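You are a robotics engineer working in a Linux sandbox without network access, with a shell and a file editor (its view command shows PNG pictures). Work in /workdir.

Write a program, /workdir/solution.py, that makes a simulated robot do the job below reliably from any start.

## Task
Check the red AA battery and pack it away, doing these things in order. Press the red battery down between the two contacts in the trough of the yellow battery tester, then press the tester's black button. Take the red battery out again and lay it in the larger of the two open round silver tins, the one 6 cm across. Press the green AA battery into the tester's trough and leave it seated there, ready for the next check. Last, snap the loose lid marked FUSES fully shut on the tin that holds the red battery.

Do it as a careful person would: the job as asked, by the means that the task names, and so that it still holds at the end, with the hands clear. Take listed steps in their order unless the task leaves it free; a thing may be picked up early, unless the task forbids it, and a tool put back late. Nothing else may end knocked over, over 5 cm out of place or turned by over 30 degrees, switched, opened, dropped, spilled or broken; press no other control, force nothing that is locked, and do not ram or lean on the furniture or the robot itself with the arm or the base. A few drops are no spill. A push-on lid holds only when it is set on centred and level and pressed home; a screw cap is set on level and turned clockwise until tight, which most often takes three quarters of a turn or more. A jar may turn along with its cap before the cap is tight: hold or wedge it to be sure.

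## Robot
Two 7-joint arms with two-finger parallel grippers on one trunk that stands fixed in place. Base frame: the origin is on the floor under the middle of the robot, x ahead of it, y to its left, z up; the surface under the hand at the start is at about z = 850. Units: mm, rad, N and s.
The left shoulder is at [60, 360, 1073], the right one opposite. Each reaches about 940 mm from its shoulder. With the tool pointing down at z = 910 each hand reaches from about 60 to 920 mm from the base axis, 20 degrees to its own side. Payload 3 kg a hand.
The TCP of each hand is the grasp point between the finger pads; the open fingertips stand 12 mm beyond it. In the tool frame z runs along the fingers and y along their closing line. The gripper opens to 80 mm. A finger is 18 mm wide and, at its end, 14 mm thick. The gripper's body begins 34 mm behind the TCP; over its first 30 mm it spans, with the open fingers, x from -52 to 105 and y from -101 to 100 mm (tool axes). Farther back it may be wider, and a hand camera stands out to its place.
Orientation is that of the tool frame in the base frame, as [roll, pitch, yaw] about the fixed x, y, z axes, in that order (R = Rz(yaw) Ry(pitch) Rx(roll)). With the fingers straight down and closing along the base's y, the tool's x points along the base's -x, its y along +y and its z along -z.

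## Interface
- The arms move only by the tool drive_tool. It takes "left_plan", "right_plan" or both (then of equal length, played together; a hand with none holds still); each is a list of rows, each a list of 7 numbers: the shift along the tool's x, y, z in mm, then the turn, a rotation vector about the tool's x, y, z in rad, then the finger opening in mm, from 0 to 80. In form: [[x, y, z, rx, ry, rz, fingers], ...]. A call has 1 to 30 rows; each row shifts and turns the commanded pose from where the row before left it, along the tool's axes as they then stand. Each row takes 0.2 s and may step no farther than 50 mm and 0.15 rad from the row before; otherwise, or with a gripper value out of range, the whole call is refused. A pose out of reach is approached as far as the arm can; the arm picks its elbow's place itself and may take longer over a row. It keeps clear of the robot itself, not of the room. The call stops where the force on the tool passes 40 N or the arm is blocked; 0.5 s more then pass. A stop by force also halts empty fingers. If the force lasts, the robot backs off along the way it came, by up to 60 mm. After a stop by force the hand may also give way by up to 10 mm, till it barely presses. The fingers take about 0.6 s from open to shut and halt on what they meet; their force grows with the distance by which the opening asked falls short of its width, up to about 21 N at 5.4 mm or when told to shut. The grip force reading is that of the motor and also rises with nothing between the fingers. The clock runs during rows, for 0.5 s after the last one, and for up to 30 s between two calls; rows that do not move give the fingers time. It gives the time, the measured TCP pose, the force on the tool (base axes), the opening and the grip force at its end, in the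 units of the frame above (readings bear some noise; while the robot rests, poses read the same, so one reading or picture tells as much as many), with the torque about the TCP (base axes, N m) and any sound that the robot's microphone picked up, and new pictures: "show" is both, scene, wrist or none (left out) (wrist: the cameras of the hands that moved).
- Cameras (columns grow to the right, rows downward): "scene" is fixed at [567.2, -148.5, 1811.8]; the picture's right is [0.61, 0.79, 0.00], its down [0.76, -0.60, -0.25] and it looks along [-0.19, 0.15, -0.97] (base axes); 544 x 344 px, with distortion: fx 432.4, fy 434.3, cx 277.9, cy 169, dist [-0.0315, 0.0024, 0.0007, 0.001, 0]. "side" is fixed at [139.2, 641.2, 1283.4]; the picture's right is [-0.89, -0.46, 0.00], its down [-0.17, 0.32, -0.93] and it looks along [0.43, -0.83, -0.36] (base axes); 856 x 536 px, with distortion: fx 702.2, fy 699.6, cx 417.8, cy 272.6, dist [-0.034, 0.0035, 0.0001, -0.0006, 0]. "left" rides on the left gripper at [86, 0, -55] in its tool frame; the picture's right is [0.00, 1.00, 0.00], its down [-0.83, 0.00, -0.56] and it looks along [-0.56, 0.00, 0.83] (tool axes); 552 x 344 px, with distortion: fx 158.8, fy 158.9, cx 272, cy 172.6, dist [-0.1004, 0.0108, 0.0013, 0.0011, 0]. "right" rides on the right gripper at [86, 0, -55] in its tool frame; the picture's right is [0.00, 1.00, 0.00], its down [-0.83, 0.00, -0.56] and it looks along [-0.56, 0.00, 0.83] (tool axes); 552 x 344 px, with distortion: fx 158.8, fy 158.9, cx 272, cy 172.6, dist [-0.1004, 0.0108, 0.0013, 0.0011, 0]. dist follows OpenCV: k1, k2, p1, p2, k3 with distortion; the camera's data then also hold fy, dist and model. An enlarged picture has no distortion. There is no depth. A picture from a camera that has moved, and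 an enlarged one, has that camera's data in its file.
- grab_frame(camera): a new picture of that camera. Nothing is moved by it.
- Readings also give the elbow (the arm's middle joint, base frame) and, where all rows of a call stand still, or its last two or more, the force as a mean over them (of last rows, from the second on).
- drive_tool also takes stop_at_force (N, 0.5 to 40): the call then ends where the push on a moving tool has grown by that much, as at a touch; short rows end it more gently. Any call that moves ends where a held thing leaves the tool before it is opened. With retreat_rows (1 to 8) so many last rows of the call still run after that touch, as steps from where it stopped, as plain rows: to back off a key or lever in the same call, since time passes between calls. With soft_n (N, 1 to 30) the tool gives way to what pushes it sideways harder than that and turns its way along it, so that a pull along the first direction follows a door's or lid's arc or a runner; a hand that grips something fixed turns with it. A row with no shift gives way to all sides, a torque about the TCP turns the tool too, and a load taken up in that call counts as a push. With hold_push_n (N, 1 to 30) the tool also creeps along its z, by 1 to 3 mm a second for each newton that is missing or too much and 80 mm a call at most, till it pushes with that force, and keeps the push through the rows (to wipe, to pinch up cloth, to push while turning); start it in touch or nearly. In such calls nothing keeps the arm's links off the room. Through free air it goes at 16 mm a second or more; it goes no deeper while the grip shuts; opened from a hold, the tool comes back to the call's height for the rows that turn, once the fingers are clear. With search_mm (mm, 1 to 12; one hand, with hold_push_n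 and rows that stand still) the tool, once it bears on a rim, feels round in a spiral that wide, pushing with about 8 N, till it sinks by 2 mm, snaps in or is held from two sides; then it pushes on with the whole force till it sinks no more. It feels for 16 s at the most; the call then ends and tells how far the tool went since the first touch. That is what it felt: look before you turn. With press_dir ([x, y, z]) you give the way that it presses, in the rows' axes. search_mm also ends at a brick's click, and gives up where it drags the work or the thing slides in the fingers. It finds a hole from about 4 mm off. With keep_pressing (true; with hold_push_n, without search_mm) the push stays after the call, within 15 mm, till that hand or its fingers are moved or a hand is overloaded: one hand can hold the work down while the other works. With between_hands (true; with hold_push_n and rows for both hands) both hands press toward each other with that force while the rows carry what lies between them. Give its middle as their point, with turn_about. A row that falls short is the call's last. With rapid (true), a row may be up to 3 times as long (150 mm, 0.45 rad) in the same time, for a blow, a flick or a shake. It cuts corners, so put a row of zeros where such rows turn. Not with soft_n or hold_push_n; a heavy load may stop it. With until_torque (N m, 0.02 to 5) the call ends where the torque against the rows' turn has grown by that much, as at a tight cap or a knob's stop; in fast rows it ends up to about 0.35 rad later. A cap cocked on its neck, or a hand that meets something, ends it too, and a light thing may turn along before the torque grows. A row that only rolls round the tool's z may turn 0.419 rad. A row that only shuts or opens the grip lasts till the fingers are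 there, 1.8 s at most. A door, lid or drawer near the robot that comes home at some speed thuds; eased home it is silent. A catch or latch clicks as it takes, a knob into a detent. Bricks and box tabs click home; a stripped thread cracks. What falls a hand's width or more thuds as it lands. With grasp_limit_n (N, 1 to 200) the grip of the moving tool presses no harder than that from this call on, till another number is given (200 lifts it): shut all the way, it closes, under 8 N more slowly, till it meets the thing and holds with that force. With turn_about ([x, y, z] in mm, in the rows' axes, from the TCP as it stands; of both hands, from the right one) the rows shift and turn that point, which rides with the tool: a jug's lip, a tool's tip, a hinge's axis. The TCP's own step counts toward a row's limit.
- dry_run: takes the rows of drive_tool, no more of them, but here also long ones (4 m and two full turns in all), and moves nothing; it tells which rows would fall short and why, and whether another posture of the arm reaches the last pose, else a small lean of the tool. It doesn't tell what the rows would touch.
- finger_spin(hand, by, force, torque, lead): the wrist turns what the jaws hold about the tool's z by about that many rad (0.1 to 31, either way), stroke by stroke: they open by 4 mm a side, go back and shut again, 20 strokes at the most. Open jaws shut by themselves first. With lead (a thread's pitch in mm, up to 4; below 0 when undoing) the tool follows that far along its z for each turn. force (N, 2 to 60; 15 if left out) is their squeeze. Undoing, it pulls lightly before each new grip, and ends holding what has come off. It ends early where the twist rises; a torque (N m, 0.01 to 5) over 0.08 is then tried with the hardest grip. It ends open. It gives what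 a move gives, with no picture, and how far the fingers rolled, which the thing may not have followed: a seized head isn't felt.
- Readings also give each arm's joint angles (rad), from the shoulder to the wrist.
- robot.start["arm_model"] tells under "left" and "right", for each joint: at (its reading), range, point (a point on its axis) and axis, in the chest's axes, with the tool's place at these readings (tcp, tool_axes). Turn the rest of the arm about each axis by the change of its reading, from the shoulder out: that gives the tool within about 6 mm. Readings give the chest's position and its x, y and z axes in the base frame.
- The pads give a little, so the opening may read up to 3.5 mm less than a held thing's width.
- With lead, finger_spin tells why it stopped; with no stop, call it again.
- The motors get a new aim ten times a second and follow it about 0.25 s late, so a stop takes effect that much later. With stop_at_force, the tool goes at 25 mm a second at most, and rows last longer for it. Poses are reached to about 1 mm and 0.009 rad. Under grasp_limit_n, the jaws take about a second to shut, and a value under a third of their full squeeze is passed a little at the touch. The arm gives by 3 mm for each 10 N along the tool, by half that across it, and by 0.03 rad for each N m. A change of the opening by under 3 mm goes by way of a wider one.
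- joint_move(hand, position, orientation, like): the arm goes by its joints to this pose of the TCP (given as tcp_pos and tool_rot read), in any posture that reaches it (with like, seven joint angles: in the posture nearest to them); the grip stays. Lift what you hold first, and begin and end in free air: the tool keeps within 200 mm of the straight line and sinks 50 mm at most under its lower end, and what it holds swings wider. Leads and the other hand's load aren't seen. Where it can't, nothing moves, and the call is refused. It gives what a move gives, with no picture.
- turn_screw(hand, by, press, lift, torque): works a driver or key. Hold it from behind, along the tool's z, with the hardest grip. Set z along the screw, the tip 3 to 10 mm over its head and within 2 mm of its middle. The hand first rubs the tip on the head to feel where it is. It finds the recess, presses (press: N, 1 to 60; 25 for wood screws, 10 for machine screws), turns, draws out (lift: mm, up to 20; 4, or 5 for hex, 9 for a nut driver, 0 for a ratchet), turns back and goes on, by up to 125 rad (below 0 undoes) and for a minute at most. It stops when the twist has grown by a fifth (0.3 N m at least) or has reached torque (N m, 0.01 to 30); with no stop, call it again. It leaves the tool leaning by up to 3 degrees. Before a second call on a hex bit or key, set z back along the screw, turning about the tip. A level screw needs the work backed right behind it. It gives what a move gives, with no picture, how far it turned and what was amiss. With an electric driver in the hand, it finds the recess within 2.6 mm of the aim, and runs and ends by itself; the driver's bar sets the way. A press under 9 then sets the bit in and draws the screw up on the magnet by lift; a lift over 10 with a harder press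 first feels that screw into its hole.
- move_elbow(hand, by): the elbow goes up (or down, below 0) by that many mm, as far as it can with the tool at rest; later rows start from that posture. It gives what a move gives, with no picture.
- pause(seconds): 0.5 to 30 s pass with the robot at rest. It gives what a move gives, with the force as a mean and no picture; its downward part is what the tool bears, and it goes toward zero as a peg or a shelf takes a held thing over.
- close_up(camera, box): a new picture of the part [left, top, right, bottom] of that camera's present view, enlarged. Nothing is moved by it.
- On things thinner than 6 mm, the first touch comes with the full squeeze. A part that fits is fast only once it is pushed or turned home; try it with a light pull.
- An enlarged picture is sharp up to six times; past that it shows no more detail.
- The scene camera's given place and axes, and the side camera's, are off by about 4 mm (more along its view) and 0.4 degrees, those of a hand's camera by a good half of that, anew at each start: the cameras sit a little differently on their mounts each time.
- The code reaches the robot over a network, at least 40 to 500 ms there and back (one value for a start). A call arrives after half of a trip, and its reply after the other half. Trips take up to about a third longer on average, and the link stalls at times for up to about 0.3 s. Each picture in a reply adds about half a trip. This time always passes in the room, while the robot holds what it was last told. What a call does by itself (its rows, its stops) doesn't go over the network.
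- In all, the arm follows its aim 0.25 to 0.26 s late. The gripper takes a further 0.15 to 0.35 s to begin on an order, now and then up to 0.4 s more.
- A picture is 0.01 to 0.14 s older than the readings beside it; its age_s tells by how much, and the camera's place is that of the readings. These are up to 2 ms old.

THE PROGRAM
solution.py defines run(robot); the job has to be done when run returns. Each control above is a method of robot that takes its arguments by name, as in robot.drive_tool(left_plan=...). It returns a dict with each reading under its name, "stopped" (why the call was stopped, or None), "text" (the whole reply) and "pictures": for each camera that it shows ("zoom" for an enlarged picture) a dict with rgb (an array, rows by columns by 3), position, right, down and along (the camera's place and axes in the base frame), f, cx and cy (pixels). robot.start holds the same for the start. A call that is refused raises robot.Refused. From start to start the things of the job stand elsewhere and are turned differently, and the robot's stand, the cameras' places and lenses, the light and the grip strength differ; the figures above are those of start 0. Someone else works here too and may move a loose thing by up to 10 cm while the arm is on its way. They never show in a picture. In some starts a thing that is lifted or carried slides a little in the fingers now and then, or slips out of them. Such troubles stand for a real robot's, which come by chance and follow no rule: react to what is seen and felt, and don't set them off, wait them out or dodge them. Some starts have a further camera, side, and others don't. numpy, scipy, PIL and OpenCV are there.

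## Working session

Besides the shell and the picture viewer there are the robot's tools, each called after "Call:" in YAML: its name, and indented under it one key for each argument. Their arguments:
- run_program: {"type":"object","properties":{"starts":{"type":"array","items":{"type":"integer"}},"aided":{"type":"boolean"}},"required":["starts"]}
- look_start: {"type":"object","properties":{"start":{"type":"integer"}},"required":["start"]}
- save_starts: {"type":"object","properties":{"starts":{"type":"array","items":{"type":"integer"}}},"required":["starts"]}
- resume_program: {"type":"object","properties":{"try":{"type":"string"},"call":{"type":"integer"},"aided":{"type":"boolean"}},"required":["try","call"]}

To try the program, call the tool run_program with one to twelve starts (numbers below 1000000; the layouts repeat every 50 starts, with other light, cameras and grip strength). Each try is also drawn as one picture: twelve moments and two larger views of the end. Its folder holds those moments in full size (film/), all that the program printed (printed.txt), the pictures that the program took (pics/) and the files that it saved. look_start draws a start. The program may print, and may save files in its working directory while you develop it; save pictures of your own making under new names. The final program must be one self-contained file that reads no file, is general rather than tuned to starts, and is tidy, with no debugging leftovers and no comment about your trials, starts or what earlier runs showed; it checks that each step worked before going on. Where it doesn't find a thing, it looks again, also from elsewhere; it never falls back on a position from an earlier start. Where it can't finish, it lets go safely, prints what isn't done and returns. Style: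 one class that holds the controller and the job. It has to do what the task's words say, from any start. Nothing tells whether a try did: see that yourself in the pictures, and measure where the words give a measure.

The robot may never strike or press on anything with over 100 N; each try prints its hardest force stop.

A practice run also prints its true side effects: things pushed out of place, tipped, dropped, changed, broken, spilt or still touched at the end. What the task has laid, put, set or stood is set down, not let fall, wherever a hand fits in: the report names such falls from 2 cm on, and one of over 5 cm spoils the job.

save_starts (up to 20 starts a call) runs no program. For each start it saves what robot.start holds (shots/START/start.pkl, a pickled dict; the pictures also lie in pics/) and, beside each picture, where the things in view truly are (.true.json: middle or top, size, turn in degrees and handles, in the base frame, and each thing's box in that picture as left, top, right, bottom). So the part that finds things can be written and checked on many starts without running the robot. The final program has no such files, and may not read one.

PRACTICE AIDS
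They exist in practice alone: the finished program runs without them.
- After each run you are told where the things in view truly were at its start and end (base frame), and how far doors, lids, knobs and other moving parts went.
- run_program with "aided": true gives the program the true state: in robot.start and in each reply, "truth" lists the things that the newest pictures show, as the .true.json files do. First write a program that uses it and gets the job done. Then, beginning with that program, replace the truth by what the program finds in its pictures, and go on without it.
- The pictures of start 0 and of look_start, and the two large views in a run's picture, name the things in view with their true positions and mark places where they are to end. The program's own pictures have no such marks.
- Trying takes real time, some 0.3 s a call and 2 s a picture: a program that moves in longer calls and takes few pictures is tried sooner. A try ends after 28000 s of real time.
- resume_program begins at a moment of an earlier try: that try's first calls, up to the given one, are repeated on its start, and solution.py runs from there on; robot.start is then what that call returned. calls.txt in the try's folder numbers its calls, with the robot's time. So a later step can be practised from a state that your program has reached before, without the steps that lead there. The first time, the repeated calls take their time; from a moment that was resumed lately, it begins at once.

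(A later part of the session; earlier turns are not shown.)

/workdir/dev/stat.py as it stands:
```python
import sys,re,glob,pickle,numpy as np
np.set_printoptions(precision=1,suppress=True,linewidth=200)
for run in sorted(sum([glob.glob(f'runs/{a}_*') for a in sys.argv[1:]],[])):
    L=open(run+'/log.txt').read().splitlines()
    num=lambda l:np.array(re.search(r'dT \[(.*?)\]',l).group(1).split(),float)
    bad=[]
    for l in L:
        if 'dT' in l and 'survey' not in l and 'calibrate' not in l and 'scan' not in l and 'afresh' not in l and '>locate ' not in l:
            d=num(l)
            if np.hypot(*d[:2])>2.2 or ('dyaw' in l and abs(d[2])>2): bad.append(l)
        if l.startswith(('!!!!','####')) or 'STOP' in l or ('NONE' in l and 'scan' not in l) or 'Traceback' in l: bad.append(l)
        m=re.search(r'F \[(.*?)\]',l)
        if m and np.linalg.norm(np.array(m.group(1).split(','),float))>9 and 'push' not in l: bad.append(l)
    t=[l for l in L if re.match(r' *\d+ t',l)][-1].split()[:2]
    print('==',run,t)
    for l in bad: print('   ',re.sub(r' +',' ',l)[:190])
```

Call:
run_program:
  starts: [161,163,164,166,167,168,169,170,173,179,152,156]
  aided: true

```text
start 161: the program ran to its end; ended at 217 s after 161 calls; force stops 0; side effects: none; picture: runs/028_start161/film.png
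truly, at the start (base frame, mm): aa battery middle [522.0, 280.0, 857.0], turned -23.0 degrees; cell tester trough top [561.0, 70.0, 862.0], turned -90.0 degrees; cell tester test button middle [615.0, 39.0, 876.0], slid to -0.0 (shut 0.0, open 5.0); fuse tin middle [527.0, -124.0, 862.0], turned -6.0 degrees; aa battery middle [502.0, -7.0, 857.0], turned -154.0 degrees; fuse tin lid middle [540.0, -210.0, 856.0], turned -90.0 degrees; cell tester middle [594.0, 70.0, 862.0], turned -90.0 degrees; cell tester plunger contact middle [561.0, 38.0, 869.0], slid to 0.0 (shut 0.0, open 7.0); silver disc tin middle [787.0, -428.0, 871.0], turned -90.0 degrees; pick-up magnet middle [690.0, -80.0, 872.0], turned -90.0 degrees; kitchen scale tare button middle [714.0, -5.0, 869.0], slid to -0.0 (shut 0.0, open 2.0); aa battery middle [687.0, 350.0, 857.0], turned -82.0 degrees; kitchen scale middle [800.0, 50.0, 859.0], turned -90.0 degrees; plywood base board middle [868.0, -495.0, 856.0], turned -85.0 degrees; glass bowl middle [749.0, -634.0, 890.0], turned -90.0 degrees; steel parts dish middle [875.0, 235.0, 871.0], turned -90.0 degrees
truly, at the end (base frame, mm): aa battery middle [535.0, -126.0, 861.0], turned -89.0 degrees; cell tester trough top [562.0, 69.0, 862.0], turned -90.0 degrees; cell tester test button middle [616.0, 38.0, 876.0], slid to -0.0 (shut 0.0, open 5.0); fuse tin middle [536.0, -127.0, 862.0], turned -5.0 degrees; aa battery middle [564.0, 69.0, 869.0], turned -90.0 degrees; paint brush middle [530.0, 750.0, 788.0], turned -86.0 degrees; glass bowl middle [749.0, -634.0, 890.0], turned -90.0 degrees; aa battery middle [687.0, 350.0, 857.0], turned -82.0 degrees
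truly, parts that move: cell tester test button slides from 0 (shut) to 5 (open) mm: -0 at the start, -0 to 5 on the way, -0 at the end; cell tester plunger contact slides from 0 (shut) to 7 (open) mm: 0 at the start, 0 to 5.2 on the way, 0 at the end; kitchen scale tare button slides from 0 (shut) to 2 (open) mm: -0 at the start, -0 to -0 on the way, -0 at the end; cell tester spring contact slides from 0 (shut) to 1 (open) mm: -0 at the start, -0 to 0.2 on the way, -0 at the end; blue binder clip jaw turns from 0 (shut) to 38 (open) degrees: -0 at the start, -0 to -0 on the way, -0 at the end
Done: seat the red battery in the tester and press the button
Done: lay the red battery in the large tin
Setback: green: it has been moved
Done: seat the green battery in the tester
Done: snap the lid shut on the tin
Done: confirm that the green battery is still seated

start 163: the program ran to its end; ended at 196 s after 142 calls; force stops 0; side effects: none; picture: runs/028_start163/film.png
truly, at the start (base frame, mm): aa battery middle [590.0, 313.0, 857.0], turned 60.0 degrees; cell tester trough top [611.0, 120.0, 862.0], turned -90.0 degrees; cell tester test button middle [665.0, 89.0, 876.0], slid to -0.0 (shut 0.0, open 5.0); fuse tin middle [487.0, -142.0, 862.0], turned -163.0 degrees; aa battery middle [540.0, 37.0, 857.0], turned -76.0 degrees; fuse tin lid middle [590.0, -160.0, 856.0], turned -90.0 degrees; cell tester spring contact middle [611.0, 150.0, 869.0], slid to -0.0 (shut 0.0, open 1.0); cell tester middle [644.0, 120.0, 862.0], turned -90.0 degrees; pick-up magnet middle [740.0, -30.0, 872.0], turned -90.0 degrees; kitchen scale tare button middle [764.0, 45.0, 869.0], slid to -0.0 (shut 0.0, open 2.0); aa battery middle [737.0,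 400.0, 857.0], turned -82.0 degrees
truly, at the end (base frame, mm): aa battery middle [491.0, -146.0, 861.0], turned 90.0 degrees; cell tester trough top [610.0, 119.0, 862.0], turned -91.0 degrees; cell tester test button middle [663.0, 88.0, 876.0], slid to -0.0 (shut 0.0, open 5.0); fuse tin middle [492.0, -147.0, 862.0], turned -162.0 degrees; aa battery middle [612.0, 121.0, 869.0], turned -91.0 degrees; paint brush middle [580.0, 800.0, 788.0], turned -86.0 degrees; aa battery middle [737.0, 400.0, 857.0], turned -82.0 degrees
truly, parts that move: cell tester test button slides from 0 (shut) to 5 (open) mm: -0 at the start, -0 to 5 on the way, -0 at the end; cell tester spring contact slides from 0 (shut) to 1 (open) mm: -0 at the start, -0 to 0.2 on the way, -0 at the end; kitchen scale tare button slides from 0 (shut) to 2 (open) mm: -0 at the start, -0 to -0 on the way, -0 at the end; cell tester plunger contact slides from 0 (shut) to 7 (open) mm: 0 at the start, 0 to 5.2 on the way, 0 at the end; top right parts cabinet drawer slides from 0 (shut) to 125 (open) mm: 0 at the start, 0 to 0 on the way, 0 at the end; blue binder clip jaw turns from 0 (shut) to 38 (open) degrees: -0 at the start, -0 to -0 on the way, -0 at the end
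Done: seat the red battery in the tester and press the button
Done: lay the red battery in the large tin
Done: seat the green battery in the tester
Done: snap the lid shut on the tin
Done: confirm that the green battery is still seated

start 164: the program ran to its end; ended at 273 s after 160 calls; force stops 0; side effects: none; picture: runs/028_start164/film.png
truly, at the start (base frame, mm): aa battery middle [625.0, 157.0, 857.0], turned 51.0 degrees; cell tester trough top [611.0, 20.0, 862.0], turned -90.0 degrees; cell tester test button middle [665.0, -11.0, 876.0], slid to -0.0 (shut 0.0, open 5.0); fuse tin middle [483.0, -129.0, 862.0], turned -51.0 degrees; aa battery middle [555.0, -53.0, 857.0], turned 148.0 degrees; fuse tin lid middle [590.0, -260.0, 856.0], turned -90.0 degrees; cell tester middle [644.0, 20.0, 862.0], turned -90.0 degrees; cell tester plunger contact middle [611.0, -12.0, 869.0], slid to 0.0 (shut 0.0, open 7.0); aa battery middle [737.0, 300.0, 857.0], turned -82.0 degrees; kitchen scale tare button middle [764.0, -55.0, 869.0], slid to -0.0 (shut 0.0, open 2.0); kitchen scale middle [850.0, 0.0, 859.0], turned -90.0 degrees; pick-up magnet middle [740.0, -130.0, 872.0], turned -90.0 degrees; steel parts dish middle [925.0, 185.0, 871.0], turned -90.0 degrees; screw tin lid middle [880.0, 325.0, 867.0], turned -90.0 degrees; screw tin middle [880.0, 325.0, 861.0], turned -90.0 degrees; silver disc tin middle [837.0, -478.0, 871.0], turned -90.0 degrees
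truly, at the end (base frame, mm): aa battery middle [491.0, -126.0, 861.0], turned 91.0 degrees; cell tester trough top [612.0, 20.0, 862.0], turned -90.0 degrees; cell tester test button middle [665.0, -11.0, 876.0], slid to -0.0 (shut 0.0, open 5.0); fuse tin middle [491.0, -125.0, 862.0], turned -51.0 degrees; aa battery middle [613.0, 21.0, 869.0], turned 89.0 degrees; paint brush middle [580.0, 700.0, 788.0], turned -86.0 degrees
truly, parts that move: cell tester test button slides from 0 (shut) to 5 (open) mm: -0 at the start, -0 to 5 on the way, -0 at the end; cell tester plunger contact slides from 0 (shut) to 7 (open) mm: 0 at the start, 0 to 5.2 on the way, 0 at the end; kitchen scale tare button slides from 0 (shut) to 2 (open) mm: -0 at the start, -0 to -0 on the way, -0 at the end; cell tester spring contact slides from 0 (shut) to 1 (open) mm: -0 at the start, -0 to 0.2 on the way, -0 at the end; blue binder clip jaw turns from 0 (shut) to 38 (open) degrees: -0 at the start, -0 to -0 on the way, -0 at the end
Done: seat the red battery in the tester and press the button
Done: lay the red battery in the large tin
Done: seat the green battery in the tester
Done: snap the lid shut on the tin
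Done: confirm that the green battery is still seated

start 166: the program ran to its end; ended at 205 s after 153 calls; force stops 0; side effects: none; picture: runs/028_start166/film.png
truly, at the start (base frame, mm): aa battery middle [589.0, 166.0, 857.0], turned 15.0 degrees; cell tester trough top [611.0, 20.0, 862.0], turned -90.0 degrees; cell tester test button middle [665.0, -11.0, 876.0], slid to -0.0 (shut 0.0, open 5.0); fuse tin middle [558.0, -127.0, 862.0], turned 176.0 degrees; aa battery middle [519.0, -47.0, 857.0], turned -102.0 degrees; fuse tin lid middle [590.0, -260.0, 856.0], turned -90.0 degrees; cell tester spring contact middle [611.0, 50.0, 869.0], slid to -0.0 (shut 0.0, open 1.0); cell tester middle [644.0, 20.0, 862.0], turned -90.0 degrees; silver disc tin middle [837.0, -478.0, 871.0], turned -90.0 degrees; pick-up magnet middle [740.0, -130.0, 872.0], turned -90.0 degrees; aa battery middle [737.0, 300.0, 857.0], turned -82.0 degrees; glass bowl middle [799.0, -684.0, 890.0], turned -90.0 degrees
truly, at the end (base frame, mm): aa battery middle [566.0, -123.0, 861.0], turned -91.0 degrees; cell tester trough top [613.0, 19.0, 862.0], turned -91.0 degrees; cell tester test button middle [666.0, -13.0, 876.0], slid to -0.0 (shut 0.0, open 5.0); fuse tin middle [566.0, -123.0, 862.0], turned 176.0 degrees; aa battery middle [615.0, 18.0, 869.0], turned -91.0 degrees; paint brush middle [580.0, 700.0, 788.0], turned -86.0 degrees
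truly, parts that move: cell tester test button slides from 0 (shut) to 5 (open) mm: -0 at the start, -0 to 5 on the way, -0 at the end; cell tester spring contact slides from 0 (shut) to 1 (open) mm: -0 at the start, -0 to 0.2 on the way, -0 at the end; cell tester plunger contact slides from 0 (shut) to 7 (open) mm: 0 at the start, 0 to 5.2 on the way, 0 at the end; kitchen scale tare button slides from 0 (shut) to 2 (open) mm: -0 at the start, -0 to -0 on the way, -0 at the end; blue binder clip jaw turns from 0 (shut) to 38 (open) degrees: -0 at the start, -0 to -0 on the way, -0 at the end; blue binder clip lever turns from 0 (shut) to 160 (open) degrees: -0 at the start, -0 to -0 on the way, -0 at the end; blue binder clip lever turns from 0 (shut) to 160 (open) degrees: -0 at the start, -0 to -0 on the way, -0 at the end; blue binder clip lever turns from 0 (shut) to 160 (open) degrees: -0 at the start, -0 to -0 on the way, -0 at the end
Done: seat the red battery in the tester and press the button
Done: lay the red battery in the large tin
Done: seat the green battery in the tester
Done: snap the lid shut on the tin
Done: confirm that the green battery is still seated

start 167: the program ran to its end; ended at 230 s after 151 calls; force stops 0; side effects: none; picture: runs/028_start167/film.png
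truly, at the start (base frame, mm): aa battery middle [661.0, 202.0, 857.0], turned -133.0 degrees; cell tester trough top [661.0, 70.0, 862.0], turned -90.0 degrees; cell tester test button middle [715.0, 39.0, 876.0], slid to -0.0 (shut 0.0, open 5.0); fuse tin middle [765.0, -172.0, 862.0], turned 178.0 degrees; aa battery middle [593.0, 10.0, 857.0], turned 7.0 degrees; fuse tin lid middle [640.0, -210.0, 856.0], turned -90.0 degrees; cell tester spring contact middle [661.0, 100.0, 869.0], slid to -0.0 (shut 0.0, open 1.0); cell tester middle [694.0, 70.0, 862.0], turned -90.0 degrees; pick-up magnet middle [790.0, -80.0, 872.0], turned -90.0 degrees; aa battery middle [787.0, 350.0, 857.0], turned -82.0 degrees; kitchen scale tare button middle [814.0, -5.0, 869.0], slid to -0.0 (shut 0.0, open 2.0); silver disc tin middle [887.0, -428.0, 871.0], turned -90.0 degrees; kitchen scale middle [900.0, 50.0, 859.0], turned -90.0 degrees; screw tin lid middle [930.0, 375.0, 867.0], turned -90.0 degrees; steel parts dish middle [975.0, 235.0, 871.0], turned -90.0 degrees; screw tin middle [930.0, 375.0, 861.0], turned -90.0 degrees
truly, at the end (base frame, mm): aa battery middle [775.0, -173.0, 861.0], turned -88.0 degrees; cell tester trough top [663.0, 70.0, 862.0], turned -91.0 degrees; cell tester test button middle [716.0, 38.0, 876.0], slid to -0.0 (shut 0.0, open 5.0); fuse tin middle [777.0, -172.0, 862.0], turned 180.0 degrees; aa battery middle [662.0, 71.0, 869.0], turned 89.0 degrees; paint brush middle [630.0, 750.0, 788.0], turned -86.0 degrees
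truly, parts that move: cell tester test button slides from 0 (shut) to 5 (open) mm: -0 at the start, -0 to 5 on the way, -0 at the end; cell tester spring contact slides from 0 (shut) to 1 (open) mm: -0 at the start, -0 to 0.2 on the way, -0 at the end; kitchen scale tare button slides from 0 (shut) to 2 (open) mm: -0 at the start, -0 to -0 on the way, -0 at the end; cell tester plunger contact slides from 0 (shut) to 7 (open) mm: 0 at the start, 0 to 5.2 on the way, 0 at the end; blue binder clip jaw turns from 0 (shut) to 38 (open) degrees: -0 at the start, -0 to -0 on the way, -0 at the end; blue binder clip lever turns from 0 (shut) to 160 (open) degrees: -0 at the start, -0 to -0 on the way, -0 at the end; blue binder clip lever turns from 0 (shut) to 160 (open) degrees: -0 at the start, -0 to -0 on the way, -0 at the end
Done: seat the red battery in the tester and press the button
Done: lay the red battery in the large tin
Done: seat the green battery in the tester
Done: snap the lid shut on the tin
Done: confirm that the green battery is still seated

start 168: the program ran to its end; ended at 218 s after 152 calls; force stops 0; side effects: none; picture: runs/028_start168/film.png
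truly, at the start (base frame, mm): aa battery middle [590.0, 273.0, 857.0], turned -175.0 degrees; cell tester trough top [611.0, 120.0, 862.0], turned -90.0 degrees; cell tester test button middle [665.0, 89.0, 876.0], slid to -0.0 (shut 0.0, open 5.0); fuse tin middle [697.0, -117.0, 862.0], turned 173.0 degrees; aa battery middle [539.0, 55.0, 857.0], turned 102.0 degrees; cell tester spring contact middle [611.0, 150.0, 869.0], slid to -0.0 (shut 0.0, open 1.0); cell tester middle [644.0, 120.0, 862.0], turned -90.0 degrees; fuse tin lid middle [590.0, -160.0, 856.0], turned -90.0 degrees; aa battery middle [737.0, 400.0, 857.0], turned -82.0 degrees; kitchen scale tare button middle [764.0, 45.0, 869.0], slid to -0.0 (shut 0.0, open 2.0); silver disc tin middle [837.0, -378.0, 871.0], turned -90.0 degrees; kitchen scale middle [850.0, 100.0, 859.0], turned -90.0 degrees; pick-up magnet middle [740.0, -30.0, 872.0], turned -90.0 degrees; steel parts dish middle [925.0, 285.0, 871.0], turned -90.0 degrees; screw tin lid middle [880.0, 425.0, 867.0], turned -90.0 degrees; screw tin middle [880.0, 425.0, 861.0], turned -90.0 degrees
truly, at the end (base frame, mm): aa battery middle [703.0, -115.0, 861.0], turned 90.0 degrees; cell tester trough top [611.0, 120.0, 862.0], turned -91.0 degrees; cell tester test button middle [665.0, 89.0, 876.0], slid to -0.0 (shut 0.0, open 5.0); fuse tin middle [705.0, -115.0, 862.0], turned 173.0 degrees; aa battery middle [613.0, 120.0, 869.0], turned 89.0 degrees; paint brush middle [580.0, 800.0, 788.0], turned -86.0 degrees; aa battery middle [737.0, 400.0, 857.0], turned -82.0 degrees
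truly, parts that move: cell tester test button slides from 0 (shut) to 5 (open) mm: -0 at the start, -0 to 5 on the way, -0 at the end; cell tester spring contact slides from 0 (shut) to 1 (open) mm: -0 at the start, -0 to 0.2 on the way, -0 at the end; kitchen scale tare button slides from 0 (shut) to 2 (open) mm: -0 at the start, -0 to -0 on the way, -0 at the end; cell tester plunger contact slides from 0 (shut) to 7 (open) mm: 0 at the start, 0 to 5.2 on the way, 0 at the end; blue binder clip jaw turns from 0 (shut) to 38 (open) degrees: -0 at the start, -0 to -0 on the way, -0 at the end; blue binder clip lever turns from 0 (shut) to 160 (open) degrees: -0 at the start, -0 to -0 on the way, -0 at the end; blue binder clip lever turns from 0 (shut) to 160 (open) degrees: -0 at the start, -0 to -0 on the way, -0 at the end; blue binder clip lever turns from 0 (shut) to 160 (open) degrees: -0 at the start, -0 to -0 on the way, -0 at the end
Done: seat the red battery in the tester and press the button
Done: lay the red battery in the large tin
Done: seat the green battery in the tester
Done: snap the lid shut on the tin
Done: confirm that the green battery is still seated

start 169: the program ran to its end; ended at 221 s after 162 calls; force stops 0; side effects: none; picture: runs/028_start169/film.png
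truly, at the start (base frame, mm): aa battery middle [552.0, 117.0, 857.0], turned 155.0 degrees; cell tester trough top [561.0, 20.0, 862.0], turned -90.0 degrees; cell tester test button middle [615.0, -11.0, 876.0], slid to -0.0 (shut 0.0, open 5.0); fuse tin middle [642.0, -251.0, 862.0], turned 1.0 degrees; aa battery middle [487.0, -41.0, 857.0], turned -55.0 degrees; fuse tin lid middle [540.0, -260.0, 856.0], turned -90.0 degrees; aa battery middle [687.0, 300.0, 857.0], turned -82.0 degrees; cell tester middle [594.0, 20.0, 862.0], turned -90.0 degrees; cell tester plunger contact middle [561.0, -12.0, 869.0], slid to 0.0 (shut 0.0, open 7.0); kitchen scale middle [800.0, 0.0, 859.0], turned -90.0 degrees; steel parts dish middle [875.0, 185.0, 871.0], turned -90.0 degrees; kitchen scale tare button middle [714.0, -55.0, 869.0], slid to -0.0 (shut 0.0, open 2.0); screw tin lid middle [830.0, 325.0, 867.0], turned -90.0 degrees; screw tin middle [830.0, 325.0, 861.0], turned -90.0 degrees; pick-up magnet middle [690.0, -130.0, 872.0], turned -90.0 degrees; eraser middle [935.0, -55.0, 856.0], turned -82.0 degrees
truly, at the end (base frame, mm): aa battery middle [650.0, -250.0, 861.0], turned 88.0 degrees; cell tester trough top [562.0, 19.0, 862.0], turned -90.0 degrees; cell tester test button middle [616.0, -12.0, 876.0], slid to -0.0 (shut 0.0, open 5.0); fuse tin middle [647.0, -250.0, 862.0], turned -1.0 degrees; aa battery middle [561.0, 19.0, 869.0], turned -90.0 degrees; paint brush middle [530.0, 700.0, 788.0], turned -86.0 degrees; glass bowl middle [749.0, -684.0, 890.0], turned -90.0 degrees
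truly, parts that move: cell tester test button slides from 0 (shut) to 5 (open) mm: -0 at the start, -0 to 5 on the way, -0 at the end; cell tester plunger contact slides from 0 (shut) to 7 (open) mm: 0 at the start, 0 to 5.2 on the way, 0 at the end; kitchen scale tare button slides from 0 (shut) to 2 (open) mm: -0 at the start, -0 to -0 on the way, -0 at the end; cell tester spring contact slides from 0 (shut) to 1 (open) mm: -0 at the start, -0 to 0.2 on the way, -0 at the end; blue binder clip jaw turns from 0 (shut) to 38 (open) degrees: -0 at the start, -0 to -0 on the way, -0 at the end; blue binder clip lever turns from 0 (shut) to 160 (open) degrees: -0 at the start, -0 to -0 on the way, -0 at the end; blue binder clip lever turns from 0 (shut) to 160 (open) degrees: -0 at the start, -0 to -0 on the way, -0 at the end; blue binder clip lever turns from 0 (shut) to 160 (open) degrees: -0 at the start, -0 to -0 on the way, -0 at the end
Done: seat the red battery in the tester and press the button
Done: lay the red battery in the large tin
Setback: green: it has been moved
Done: seat the green battery in the tester
Done: snap the lid shut on the tin
Done: confirm that the green battery is still seated

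start 170: the program ran to its end; ended at 213 s after 152 calls; force stops 0; side effects: none; picture: runs/028_start170/film.png
truly, at the start (base frame, mm): aa battery middle [592.0, 284.0, 857.0], turned -68.0 degrees; cell tester trough top [611.0, 70.0, 862.0], turned -90.0 degrees; cell tester test button middle [665.0, 39.0, 876.0], slid to -0.0 (shut 0.0, open 5.0); fuse tin middle [506.0, -169.0, 862.0], turned 105.0 degrees; aa battery middle [525.0, -28.0, 857.0], turned -94.0 degrees; fuse tin lid middle [590.0, -210.0, 856.0], turned -90.0 degrees; cell tester middle [644.0, 70.0, 862.0], turned -90.0 degrees; cell tester plunger contact middle [611.0, 38.0, 869.0], slid to 0.0 (shut 0.0, open 7.0); pick-up magnet middle [740.0, -80.0, 872.0], turned -90.0 degrees; kitchen scale tare button middle [764.0, -5.0, 869.0], slid to -0.0 (shut 0.0, open 2.0); aa battery middle [737.0, 350.0, 857.0], turned -82.0 degrees; kitchen scale middle [850.0, 50.0, 859.0], turned -90.0 degrees; steel parts dish middle [925.0, 235.0, 871.0], turned -90.0 degrees; silver disc tin middle [837.0, -428.0, 871.0], turned -90.0 degrees; screw tin lid middle [880.0, 375.0, 867.0], turned -90.0 degrees; screw tin middle [880.0, 375.0, 861.0], turned -90.0 degrees
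truly, at the end (base frame, mm): aa battery middle [519.0, -166.0, 861.0], turned -89.0 degrees; cell tester trough top [614.0, 68.0, 862.0], turned -90.0 degrees; cell tester test button middle [668.0, 37.0, 876.0], slid to -0.0 (shut 0.0, open 5.0); fuse tin middle [515.0, -167.0, 862.0], turned 106.0 degrees; aa battery middle [616.0, 67.0, 869.0], turned -90.0 degrees; paint brush middle [580.0, 750.0, 788.0], turned -86.0 degrees
truly, parts that move: cell tester test button slides from 0 (shut) to 5 (open) mm: -0 at the start, -0 to 5 on the way, -0 at the end; cell tester plunger contact slides from 0 (shut) to 7 (open) mm: 0 at the start, 0 to 5.2 on the way, 0 at the end; kitchen scale tare button slides from 0 (shut) to 2 (open) mm: -0 at the start, -0 to -0 on the way, -0 at the end; cell tester spring contact slides from 0 (shut) to 1 (open) mm: -0 at the start, -0 to 0.2 on the way, -0 at the end
Done: seat the red battery in the tester and press the button
Done: lay the red battery in the large tin
Done: seat the green battery in the tester
Done: snap the lid shut on the tin
Done: confirm that the green battery is still seated

start 173: the program ran to its end; ended at 214 s after 153 calls; force stops 0; side effects: none; picture: runs/028_start173/film.png
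truly, at the start (base frame, mm): aa battery middle [603.0, 361.0, 857.0], turned -62.0 degrees; cell tester trough top [611.0, 120.0, 862.0], turned -90.0 degrees; cell tester test button middle [665.0, 89.0, 876.0], slid to -0.0 (shut 0.0, open 5.0); fuse tin middle [628.0, 2.0, 862.0], turned 86.0 degrees; aa battery middle [530.0, 40.0, 857.0], turned -90.0 degrees; fuse tin lid middle [590.0, -160.0, 856.0], turned -90.0 degrees; aa battery middle [737.0, 400.0, 857.0], turned -82.0 degrees; pick-up magnet middle [740.0, -30.0, 872.0], turned -90.0 degrees; cell tester middle [644.0, 120.0, 862.0], turned -90.0 degrees; cell tester plunger contact middle [611.0, 88.0, 869.0], slid to 0.0 (shut 0.0, open 7.0); kitchen scale tare button middle [764.0, 45.0, 869.0], slid to -0.0 (shut 0.0, open 2.0); screw tin lid middle [880.0, 425.0, 867.0], turned -90.0 degrees; screw tin middle [880.0, 425.0, 861.0], turned -90.0 degrees; steel parts dish middle [925.0, 285.0, 871.0], turned -90.0 degrees; kitchen scale middle [850.0, 100.0, 859.0], turned -90.0 degrees; silver disc tin middle [837.0, -378.0, 871.0], turned -90.0 degrees
truly, at the end (base frame, mm): aa battery middle [633.0, 1.0, 861.0], turned 90.0 degrees; cell tester trough top [611.0, 119.0, 862.0], turned -90.0 degrees; cell tester test button middle [665.0, 88.0, 876.0], slid to -0.0 (shut 0.0, open 5.0); fuse tin middle [636.0, 0.0, 862.0], turned 87.0 degrees; aa battery middle [613.0, 119.0, 869.0], turned -90.0 degrees; paint brush middle [580.0, 800.0, 788.0], turned -86.0 degrees; aa battery middle [737.0, 400.0, 857.0], turned -82.0 degrees
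truly, parts that move: cell tester test button slides from 0 (shut) to 5 (open) mm: -0 at the start, -0 to 5 on the way, -0 at the end; cell tester plunger contact slides from 0 (shut) to 7 (open) mm: 0 at the start, 0 to 5.2 on the way, 0 at the end; kitchen scale tare button slides from 0 (shut) to 2 (open) mm: -0 at the start, -0 to -0 on the way, -0 at the end; cell tester spring contact slides from 0 (shut) to 1 (open) mm: -0 at the start, -0 to 0.2 on the way, -0 at the end; top right parts cabinet drawer slides from 0 (shut) to 125 (open) mm: 0 at the start, 0 to 0 on the way, 0 at the end; middle right parts cabinet drawer slides from 0 (shut) to 125 (open) mm: 0 at the start, 0 to 0 on the way, 0 at the end
Setback: red: it has been moved
Done: seat the red battery in the tester and press the button
Done: lay the red battery in the large tin
Done: seat the green battery in the tester
Done: snap the lid shut on the tin
Done: confirm that the green battery is still seated

start 179: the program ran to its end; ended at 222 s after 152 calls; force stops 0; side effects: none; picture: runs/028_start179/film.png
truly, at the start (base frame, mm): aa battery middle [655.0, 202.0, 857.0], turned -153.0 degrees; cell tester trough top [661.0, 120.0, 862.0], turned -90.0 degrees; cell tester test button middle [715.0, 89.0, 876.0], slid to -0.0 (shut 0.0, open 5.0); fuse tin middle [728.0, -193.0, 862.0], turned 42.0 degrees; aa battery middle [622.0, 34.0, 857.0], turned -11.0 degrees; fuse tin lid middle [640.0, -160.0, 856.0], turned -90.0 degrees; cell tester spring contact middle [661.0, 150.0, 869.0], slid to -0.0 (shut 0.0, open 1.0); cell tester middle [694.0, 120.0, 862.0], turned -90.0 degrees; pick-up magnet middle [790.0, -30.0, 872.0], turned -90.0 degrees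; silver disc tin middle [887.0, -378.0, 871.0], turned -90.0 degrees; kitchen scale tare button middle [814.0, 45.0, 869.0], slid to -0.0 (shut 0.0, open 2.0); kitchen scale middle [900.0, 100.0, 859.0], turned -90.0 degrees; aa battery middle [787.0, 400.0, 857.0], turned -82.0 degrees
truly, at the end (base frame, mm): aa battery middle [732.0, -191.0, 861.0], turned 91.0 degrees; cell tester trough top [664.0, 121.0, 862.0], turned -90.0 degrees; cell tester test button middle [717.0, 89.0, 876.0], slid to -0.0 (shut 0.0, open 5.0); fuse tin middle [736.0, -191.0, 862.0], turned 43.0 degrees; aa battery middle [666.0, 122.0, 869.0], turned -90.0 degrees
truly, parts that move: cell tester test button slides from 0 (shut) to 5 (open) mm: -0 at the start, -0 to 5 on the way, -0 at the end; cell tester spring contact slides from 0 (shut) to 1 (open) mm: -0 at the start, -0 to 0.2 on the way, -0 at the end; kitchen scale tare button slides from 0 (shut) to 2 (open) mm: -0 at the start, -0 to -0 on the way, -0 at the end; cell tester plunger contact slides from 0 (shut) to 7 (open) mm: 0 at the start, 0 to 5.2 on the way, 0 at the end; blue binder clip jaw turns from 0 (shut) to 38 (open) degrees: -0 at the start, -0 to -0 on the way, -0 at the end; blue binder clip lever turns from 0 (shut) to 160 (open) degrees: -0 at the start, -0 to -0 on the way, -0 at the end; blue binder clip lever turns from 0 (shut) to 160 (open) degrees: -0 at the start, -0 to -0 on the way, -0 at the end; blue binder clip lever turns from 0 (shut) to 160 (open) degrees: -0 at the start, -0 to -0 on the way, -0 at the end
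Done: seat the red battery in the tester and press the button
Done: lay the red battery in the large tin
Done: seat the green battery in the tester
Done: snap the lid shut on the tin
Done: confirm that the green battery is still seated

start 152: the program ran to its end; ended at 261 s after 153 calls; force stops 0; side effects: none; picture: runs/028_start152/film.png
truly, at the start (base frame, mm): aa battery middle [623.0, 246.0, 857.0], turned 123.0 degrees; cell tester trough top [661.0, 20.0, 862.0], turned -90.0 degrees; cell tester test button middle [715.0, -11.0, 876.0], slid to -0.0 (shut 0.0, open 5.0); fuse tin middle [529.0, -196.0, 862.0], turned -115.0 degrees; aa battery middle [582.0, -45.0, 857.0], turned 102.0 degrees; fuse tin lid middle [640.0, -260.0, 856.0], turned -90.0 degrees; aa battery middle [787.0, 300.0, 857.0], turned -82.0 degrees; cell tester middle [694.0, 20.0, 862.0], turned -90.0 degrees; cell tester plunger contact middle [661.0, -12.0, 869.0], slid to 0.0 (shut 0.0, open 7.0); kitchen scale tare button middle [814.0, -55.0, 869.0], slid to -0.0 (shut 0.0, open 2.0); screw tin lid middle [930.0, 325.0, 867.0], turned -90.0 degrees; screw tin middle [930.0, 325.0, 861.0], turned -90.0 degrees; kitchen scale middle [900.0, 0.0, 859.0], turned -90.0 degrees; steel parts dish middle [975.0, 185.0, 871.0], turned -90.0 degrees
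truly, at the end (base frame, mm): aa battery middle [535.0, -193.0, 861.0], turned 91.0 degrees; cell tester trough top [663.0, 19.0, 862.0], turned -90.0 degrees; cell tester test button middle [717.0, -12.0, 876.0], slid to -0.0 (shut 0.0, open 5.0); fuse tin middle [537.0, -193.0, 862.0], turned -114.0 degrees; aa battery middle [665.0, 20.0, 869.0], turned 90.0 degrees; paint brush middle [630.0, 700.0, 788.0], turned -86.0 degrees; fuse tin lid middle [537.0, -193.0, 871.0], turned -80.0 degrees
truly, parts that move: cell tester test button slides from 0 (shut) to 5 (open) mm: -0 at the start, -0 to 5 on the way, -0 at the end; cell tester plunger contact slides from 0 (shut) to 7 (open) mm: 0 at the start, 0 to 5.2 on the way, 0 at the end; kitchen scale tare button slides from 0 (shut) to 2 (open) mm: -0 at the start, -0 to -0 on the way, -0 at the end; cell tester spring contact slides from 0 (shut) to 1 (open) mm: -0 at the start, -0 to 0.2 on the way, -0 at the end; blue binder clip jaw turns from 0 (shut) to 38 (open) degrees: -0 at the start, -0 to -0 on the way, -0 at the end; top right parts cabinet drawer slides from 0 (shut) to 125 (open) mm: 0 at the start, 0 to 0 on the way, 0 at the end; middle right parts cabinet drawer slides from 0 (shut) to 125 (open) mm: 0 at the start, 0 to 0 on the way, 0 at the end
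Done: seat the red battery in the tester and press the button
Done: lay the red battery in the large tin
Done: seat the green battery in the tester
Done: snap the lid shut on the tin
Done: confirm that the green battery is still seated

start 156: the program ran to its end; ended at 235 s after 152 calls; force stops 0; side effects: none; picture: runs/028_start156/film.png
truly, at the start (base frame, mm): aa battery middle [600.0, 109.0, 857.0], turned 87.0 degrees; cell tester trough top [611.0, 20.0, 862.0], turned -90.0 degrees; cell tester test button middle [665.0, -11.0, 876.0], slid to -0.0 (shut 0.0, open 5.0); fuse tin middle [566.0, -168.0, 862.0], turned 90.0 degrees; aa battery middle [562.0, -79.0, 857.0], turned -74.0 degrees; fuse tin lid middle [590.0, -260.0, 856.0], turned -90.0 degrees; cell tester spring contact middle [611.0, 50.0, 869.0], slid to -0.0 (shut 0.0, open 1.0); cell tester middle [644.0, 20.0, 862.0], turned -90.0 degrees; aa battery middle [737.0, 300.0, 857.0], turned -82.0 degrees; kitchen scale tare button middle [764.0, -55.0, 869.0], slid to -0.0 (shut 0.0, open 2.0); pick-up magnet middle [740.0, -130.0, 872.0], turned -90.0 degrees
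truly, at the end (base frame, mm): aa battery middle [572.0, -161.0, 861.0], turned 89.0 degrees; cell tester trough top [612.0, 19.0, 862.0], turned -90.0 degrees; cell tester test button middle [666.0, -12.0, 876.0], slid to -0.0 (shut 0.0, open 5.0); fuse tin middle [571.0, -162.0, 862.0], turned 89.0 degrees; aa battery middle [614.0, 19.0, 869.0], turned -90.0 degrees; paint brush middle [580.0, 700.0, 788.0], turned -86.0 degrees
truly, parts that move: cell tester test button slides from 0 (shut) to 5 (open) mm: -0 at the start, -0 to 5 on the way, -0 at the end; cell tester spring contact slides from 0 (shut) to 1 (open) mm: -0 at the start, -0 to 0.2 on the way, -0 at the end; kitchen scale tare button slides from 0 (shut) to 2 (open) mm: -0 at the start, -0 to -0 on the way, -0 at the end; cell tester plunger contact slides from 0 (shut) to 7 (open) mm: 0 at the start, 0 to 5.2 on the way, 0 at the end; blue binder clip jaw turns from 0 (shut) to 38 (open) degrees: -0 at the start, -0 to -0 on the way, -0 at the end
Done: seat the red battery in the tester and press the button
Done: lay the red battery in the large tin
Done: seat the green battery in the tester
Done: snap the lid shut on the tin
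Done: confirm that the green battery is still seated
```

```bash
cd /workdir; python3 dev/stat.py 028; for r in runs/028_*; do echo $r $(grep -c "heard.*snap" $r/log.txt) $(grep "shut_tin>push" $r/log.txt | tail -1 | cut -c1-140); done; ls runs/028_start161/film; python3 -c "
import cv2; print(cv2.imread('runs/028_start161/film.png').shape)"
```

```text
== runs/028_start152 ['153', 't261.0']
     36 sight test_red>seat>lower_battery>check_hold red [660.25 17.65 886.9 0.01 1. -0.01 0.66] 0.85 dT [ 0.25 -2.35 -1.1 ] dyaw -0.8 tilt 17
     97 sight seat>lower_battery>check_hold green [662.5 17.03 885.24 0.02 1. -0.01 -0.44] 0.72 dT [ 0.5 -2.97 -1.76] dyaw 0.0 tilt 17
    133 sight shut_tin>hook_lid>check_hold lid [ 518.78 -199.23 900.99 -0.17 -0.05 0.98 -0. ] 0.88 dT [-2.22 -1.23 4.99]
== runs/028_start156 ['152', 't235.3']
== runs/028_start161 ['161', 't216.6']
    101 sight seat>take_battery>refresh green NONE at [501.53 -7.27 857.07] -1 
    !!!! RuntimeError('green: it has been moved')
== runs/028_start163 ['142', 't196.2']
== runs/028_start164 ['160', 't272.6']
    100 sight seat>lower_battery>check_hold green [611.94 23.96 887.16 -0.01 1. -0.01 -0.19] 0.9 dT [-0.06 2.96 1.16] dyaw 0.8 tilt 17
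== runs/028_start166 ['153', 't204.7']
== runs/028_start167 ['151', 't229.8']
== runs/028_start168 ['152', 't217.6']
== runs/028_start169 ['162', 't220.5']
    102 sight seat>take_battery>refresh green NONE at [486.2 -41.15 857.2 ] -1 
    !!!! RuntimeError('green: it has been moved')
== runs/028_start170 ['152', 't212.9']
     97 sight seat>lower_battery>check_hold green [614.01 72.47 887.5 -0. -1. -0.02 0.13] 0.92 dT [0.01 3.47 1.5 ] dyaw -0.1 tilt 16
== runs/028_start173 ['153', 't213.6']
     32 sight test_red>seat>take_battery>refresh red NONE at [603.34 360.45 855.47] -1 
    !!!! RuntimeError('red: it has been moved')
== runs/028_start179 ['152', 't222.0']
runs/028_start152 1 144 t246.0 r shut_tin>push>drive rows15 [537.4, -192.9, 887.9] F [-0.8, 0.1, 22.0] w 0.3
runs/028_start156 1 144 t223.0 r shut_tin>push>drive rows15 [572.2, -161.7, 887.0] F [-1.3, -0.8, 21.4] w 0.0 heard: snap
runs/028_start161 1 153 t205.9 l shut_tin>push>drive rows15 [536.4, -128.0, 887.0] F [-2.6, 2.4, 22.9] w 0.0 heard: snap
runs/028_start163 1 134 t185.1 l shut_tin>push>drive rows15 [493.2, -148.6, 887.1] F [-3.2, 2.0, 22.0] w 0.0 heard: snap
runs/028_start164 1 150 t255.9 r shut_tin>push>drive rows15 [490.9, -125.2, 888.1] F [-1.9, -0.1, 19.5] w 0.0
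runs/028_start166 1 145 t193.9 r shut_tin>push>drive rows15 [567.4, -123.1, 888.0] F [-2.4, -0.9, 21.6] w 0.0
runs/028_start167 1 143 t217.5 r shut_tin>push>drive rows15 [776.2, -170.8, 886.7] F [-1.3, -0.9, 21.9] w 0.1 heard: snap
runs/028_start168 1 144 t205.5 r shut_tin>push>drive rows15 [706.9, -112.6, 886.8] F [0.2, -0.7, 20.7] w 0.1 heard: snap
runs/028_start169 1 154 t209.2 r shut_tin>push>drive rows15 [648.4, -249.9, 886.9] F [-1.9, 1.0, 21.4] w 0.0 heard: snap
runs/028_start170 1 144 t200.1 r shut_tin>push>drive rows15 [516.9, -166.6, 886.8] F [-1.0, -0.8, 21.3] w 0.1 heard: snap
runs/028_start173 1 145 t203.1 l shut_tin>push>drive rows15 [637.7, -3.4, 886.8] F [-2.3, 1.1, 22.2] w 0.2 heard: snap
runs/028_start179 1 143 t206.6 r shut_tin>push>drive rows15 [739.2, -190.4, 887.0] F [-2.5, 0.1, 22.1] w 0.1 heard: snap
00_0s.png
01_18s.png
02_31s.png
03_51s.png
04_69s.png
05_85s.png
06_98s.png
07_117s.png
08_144s.png
09_171s.png
10_191s.png
11_217s.png
(1000, 1280, 3)
```

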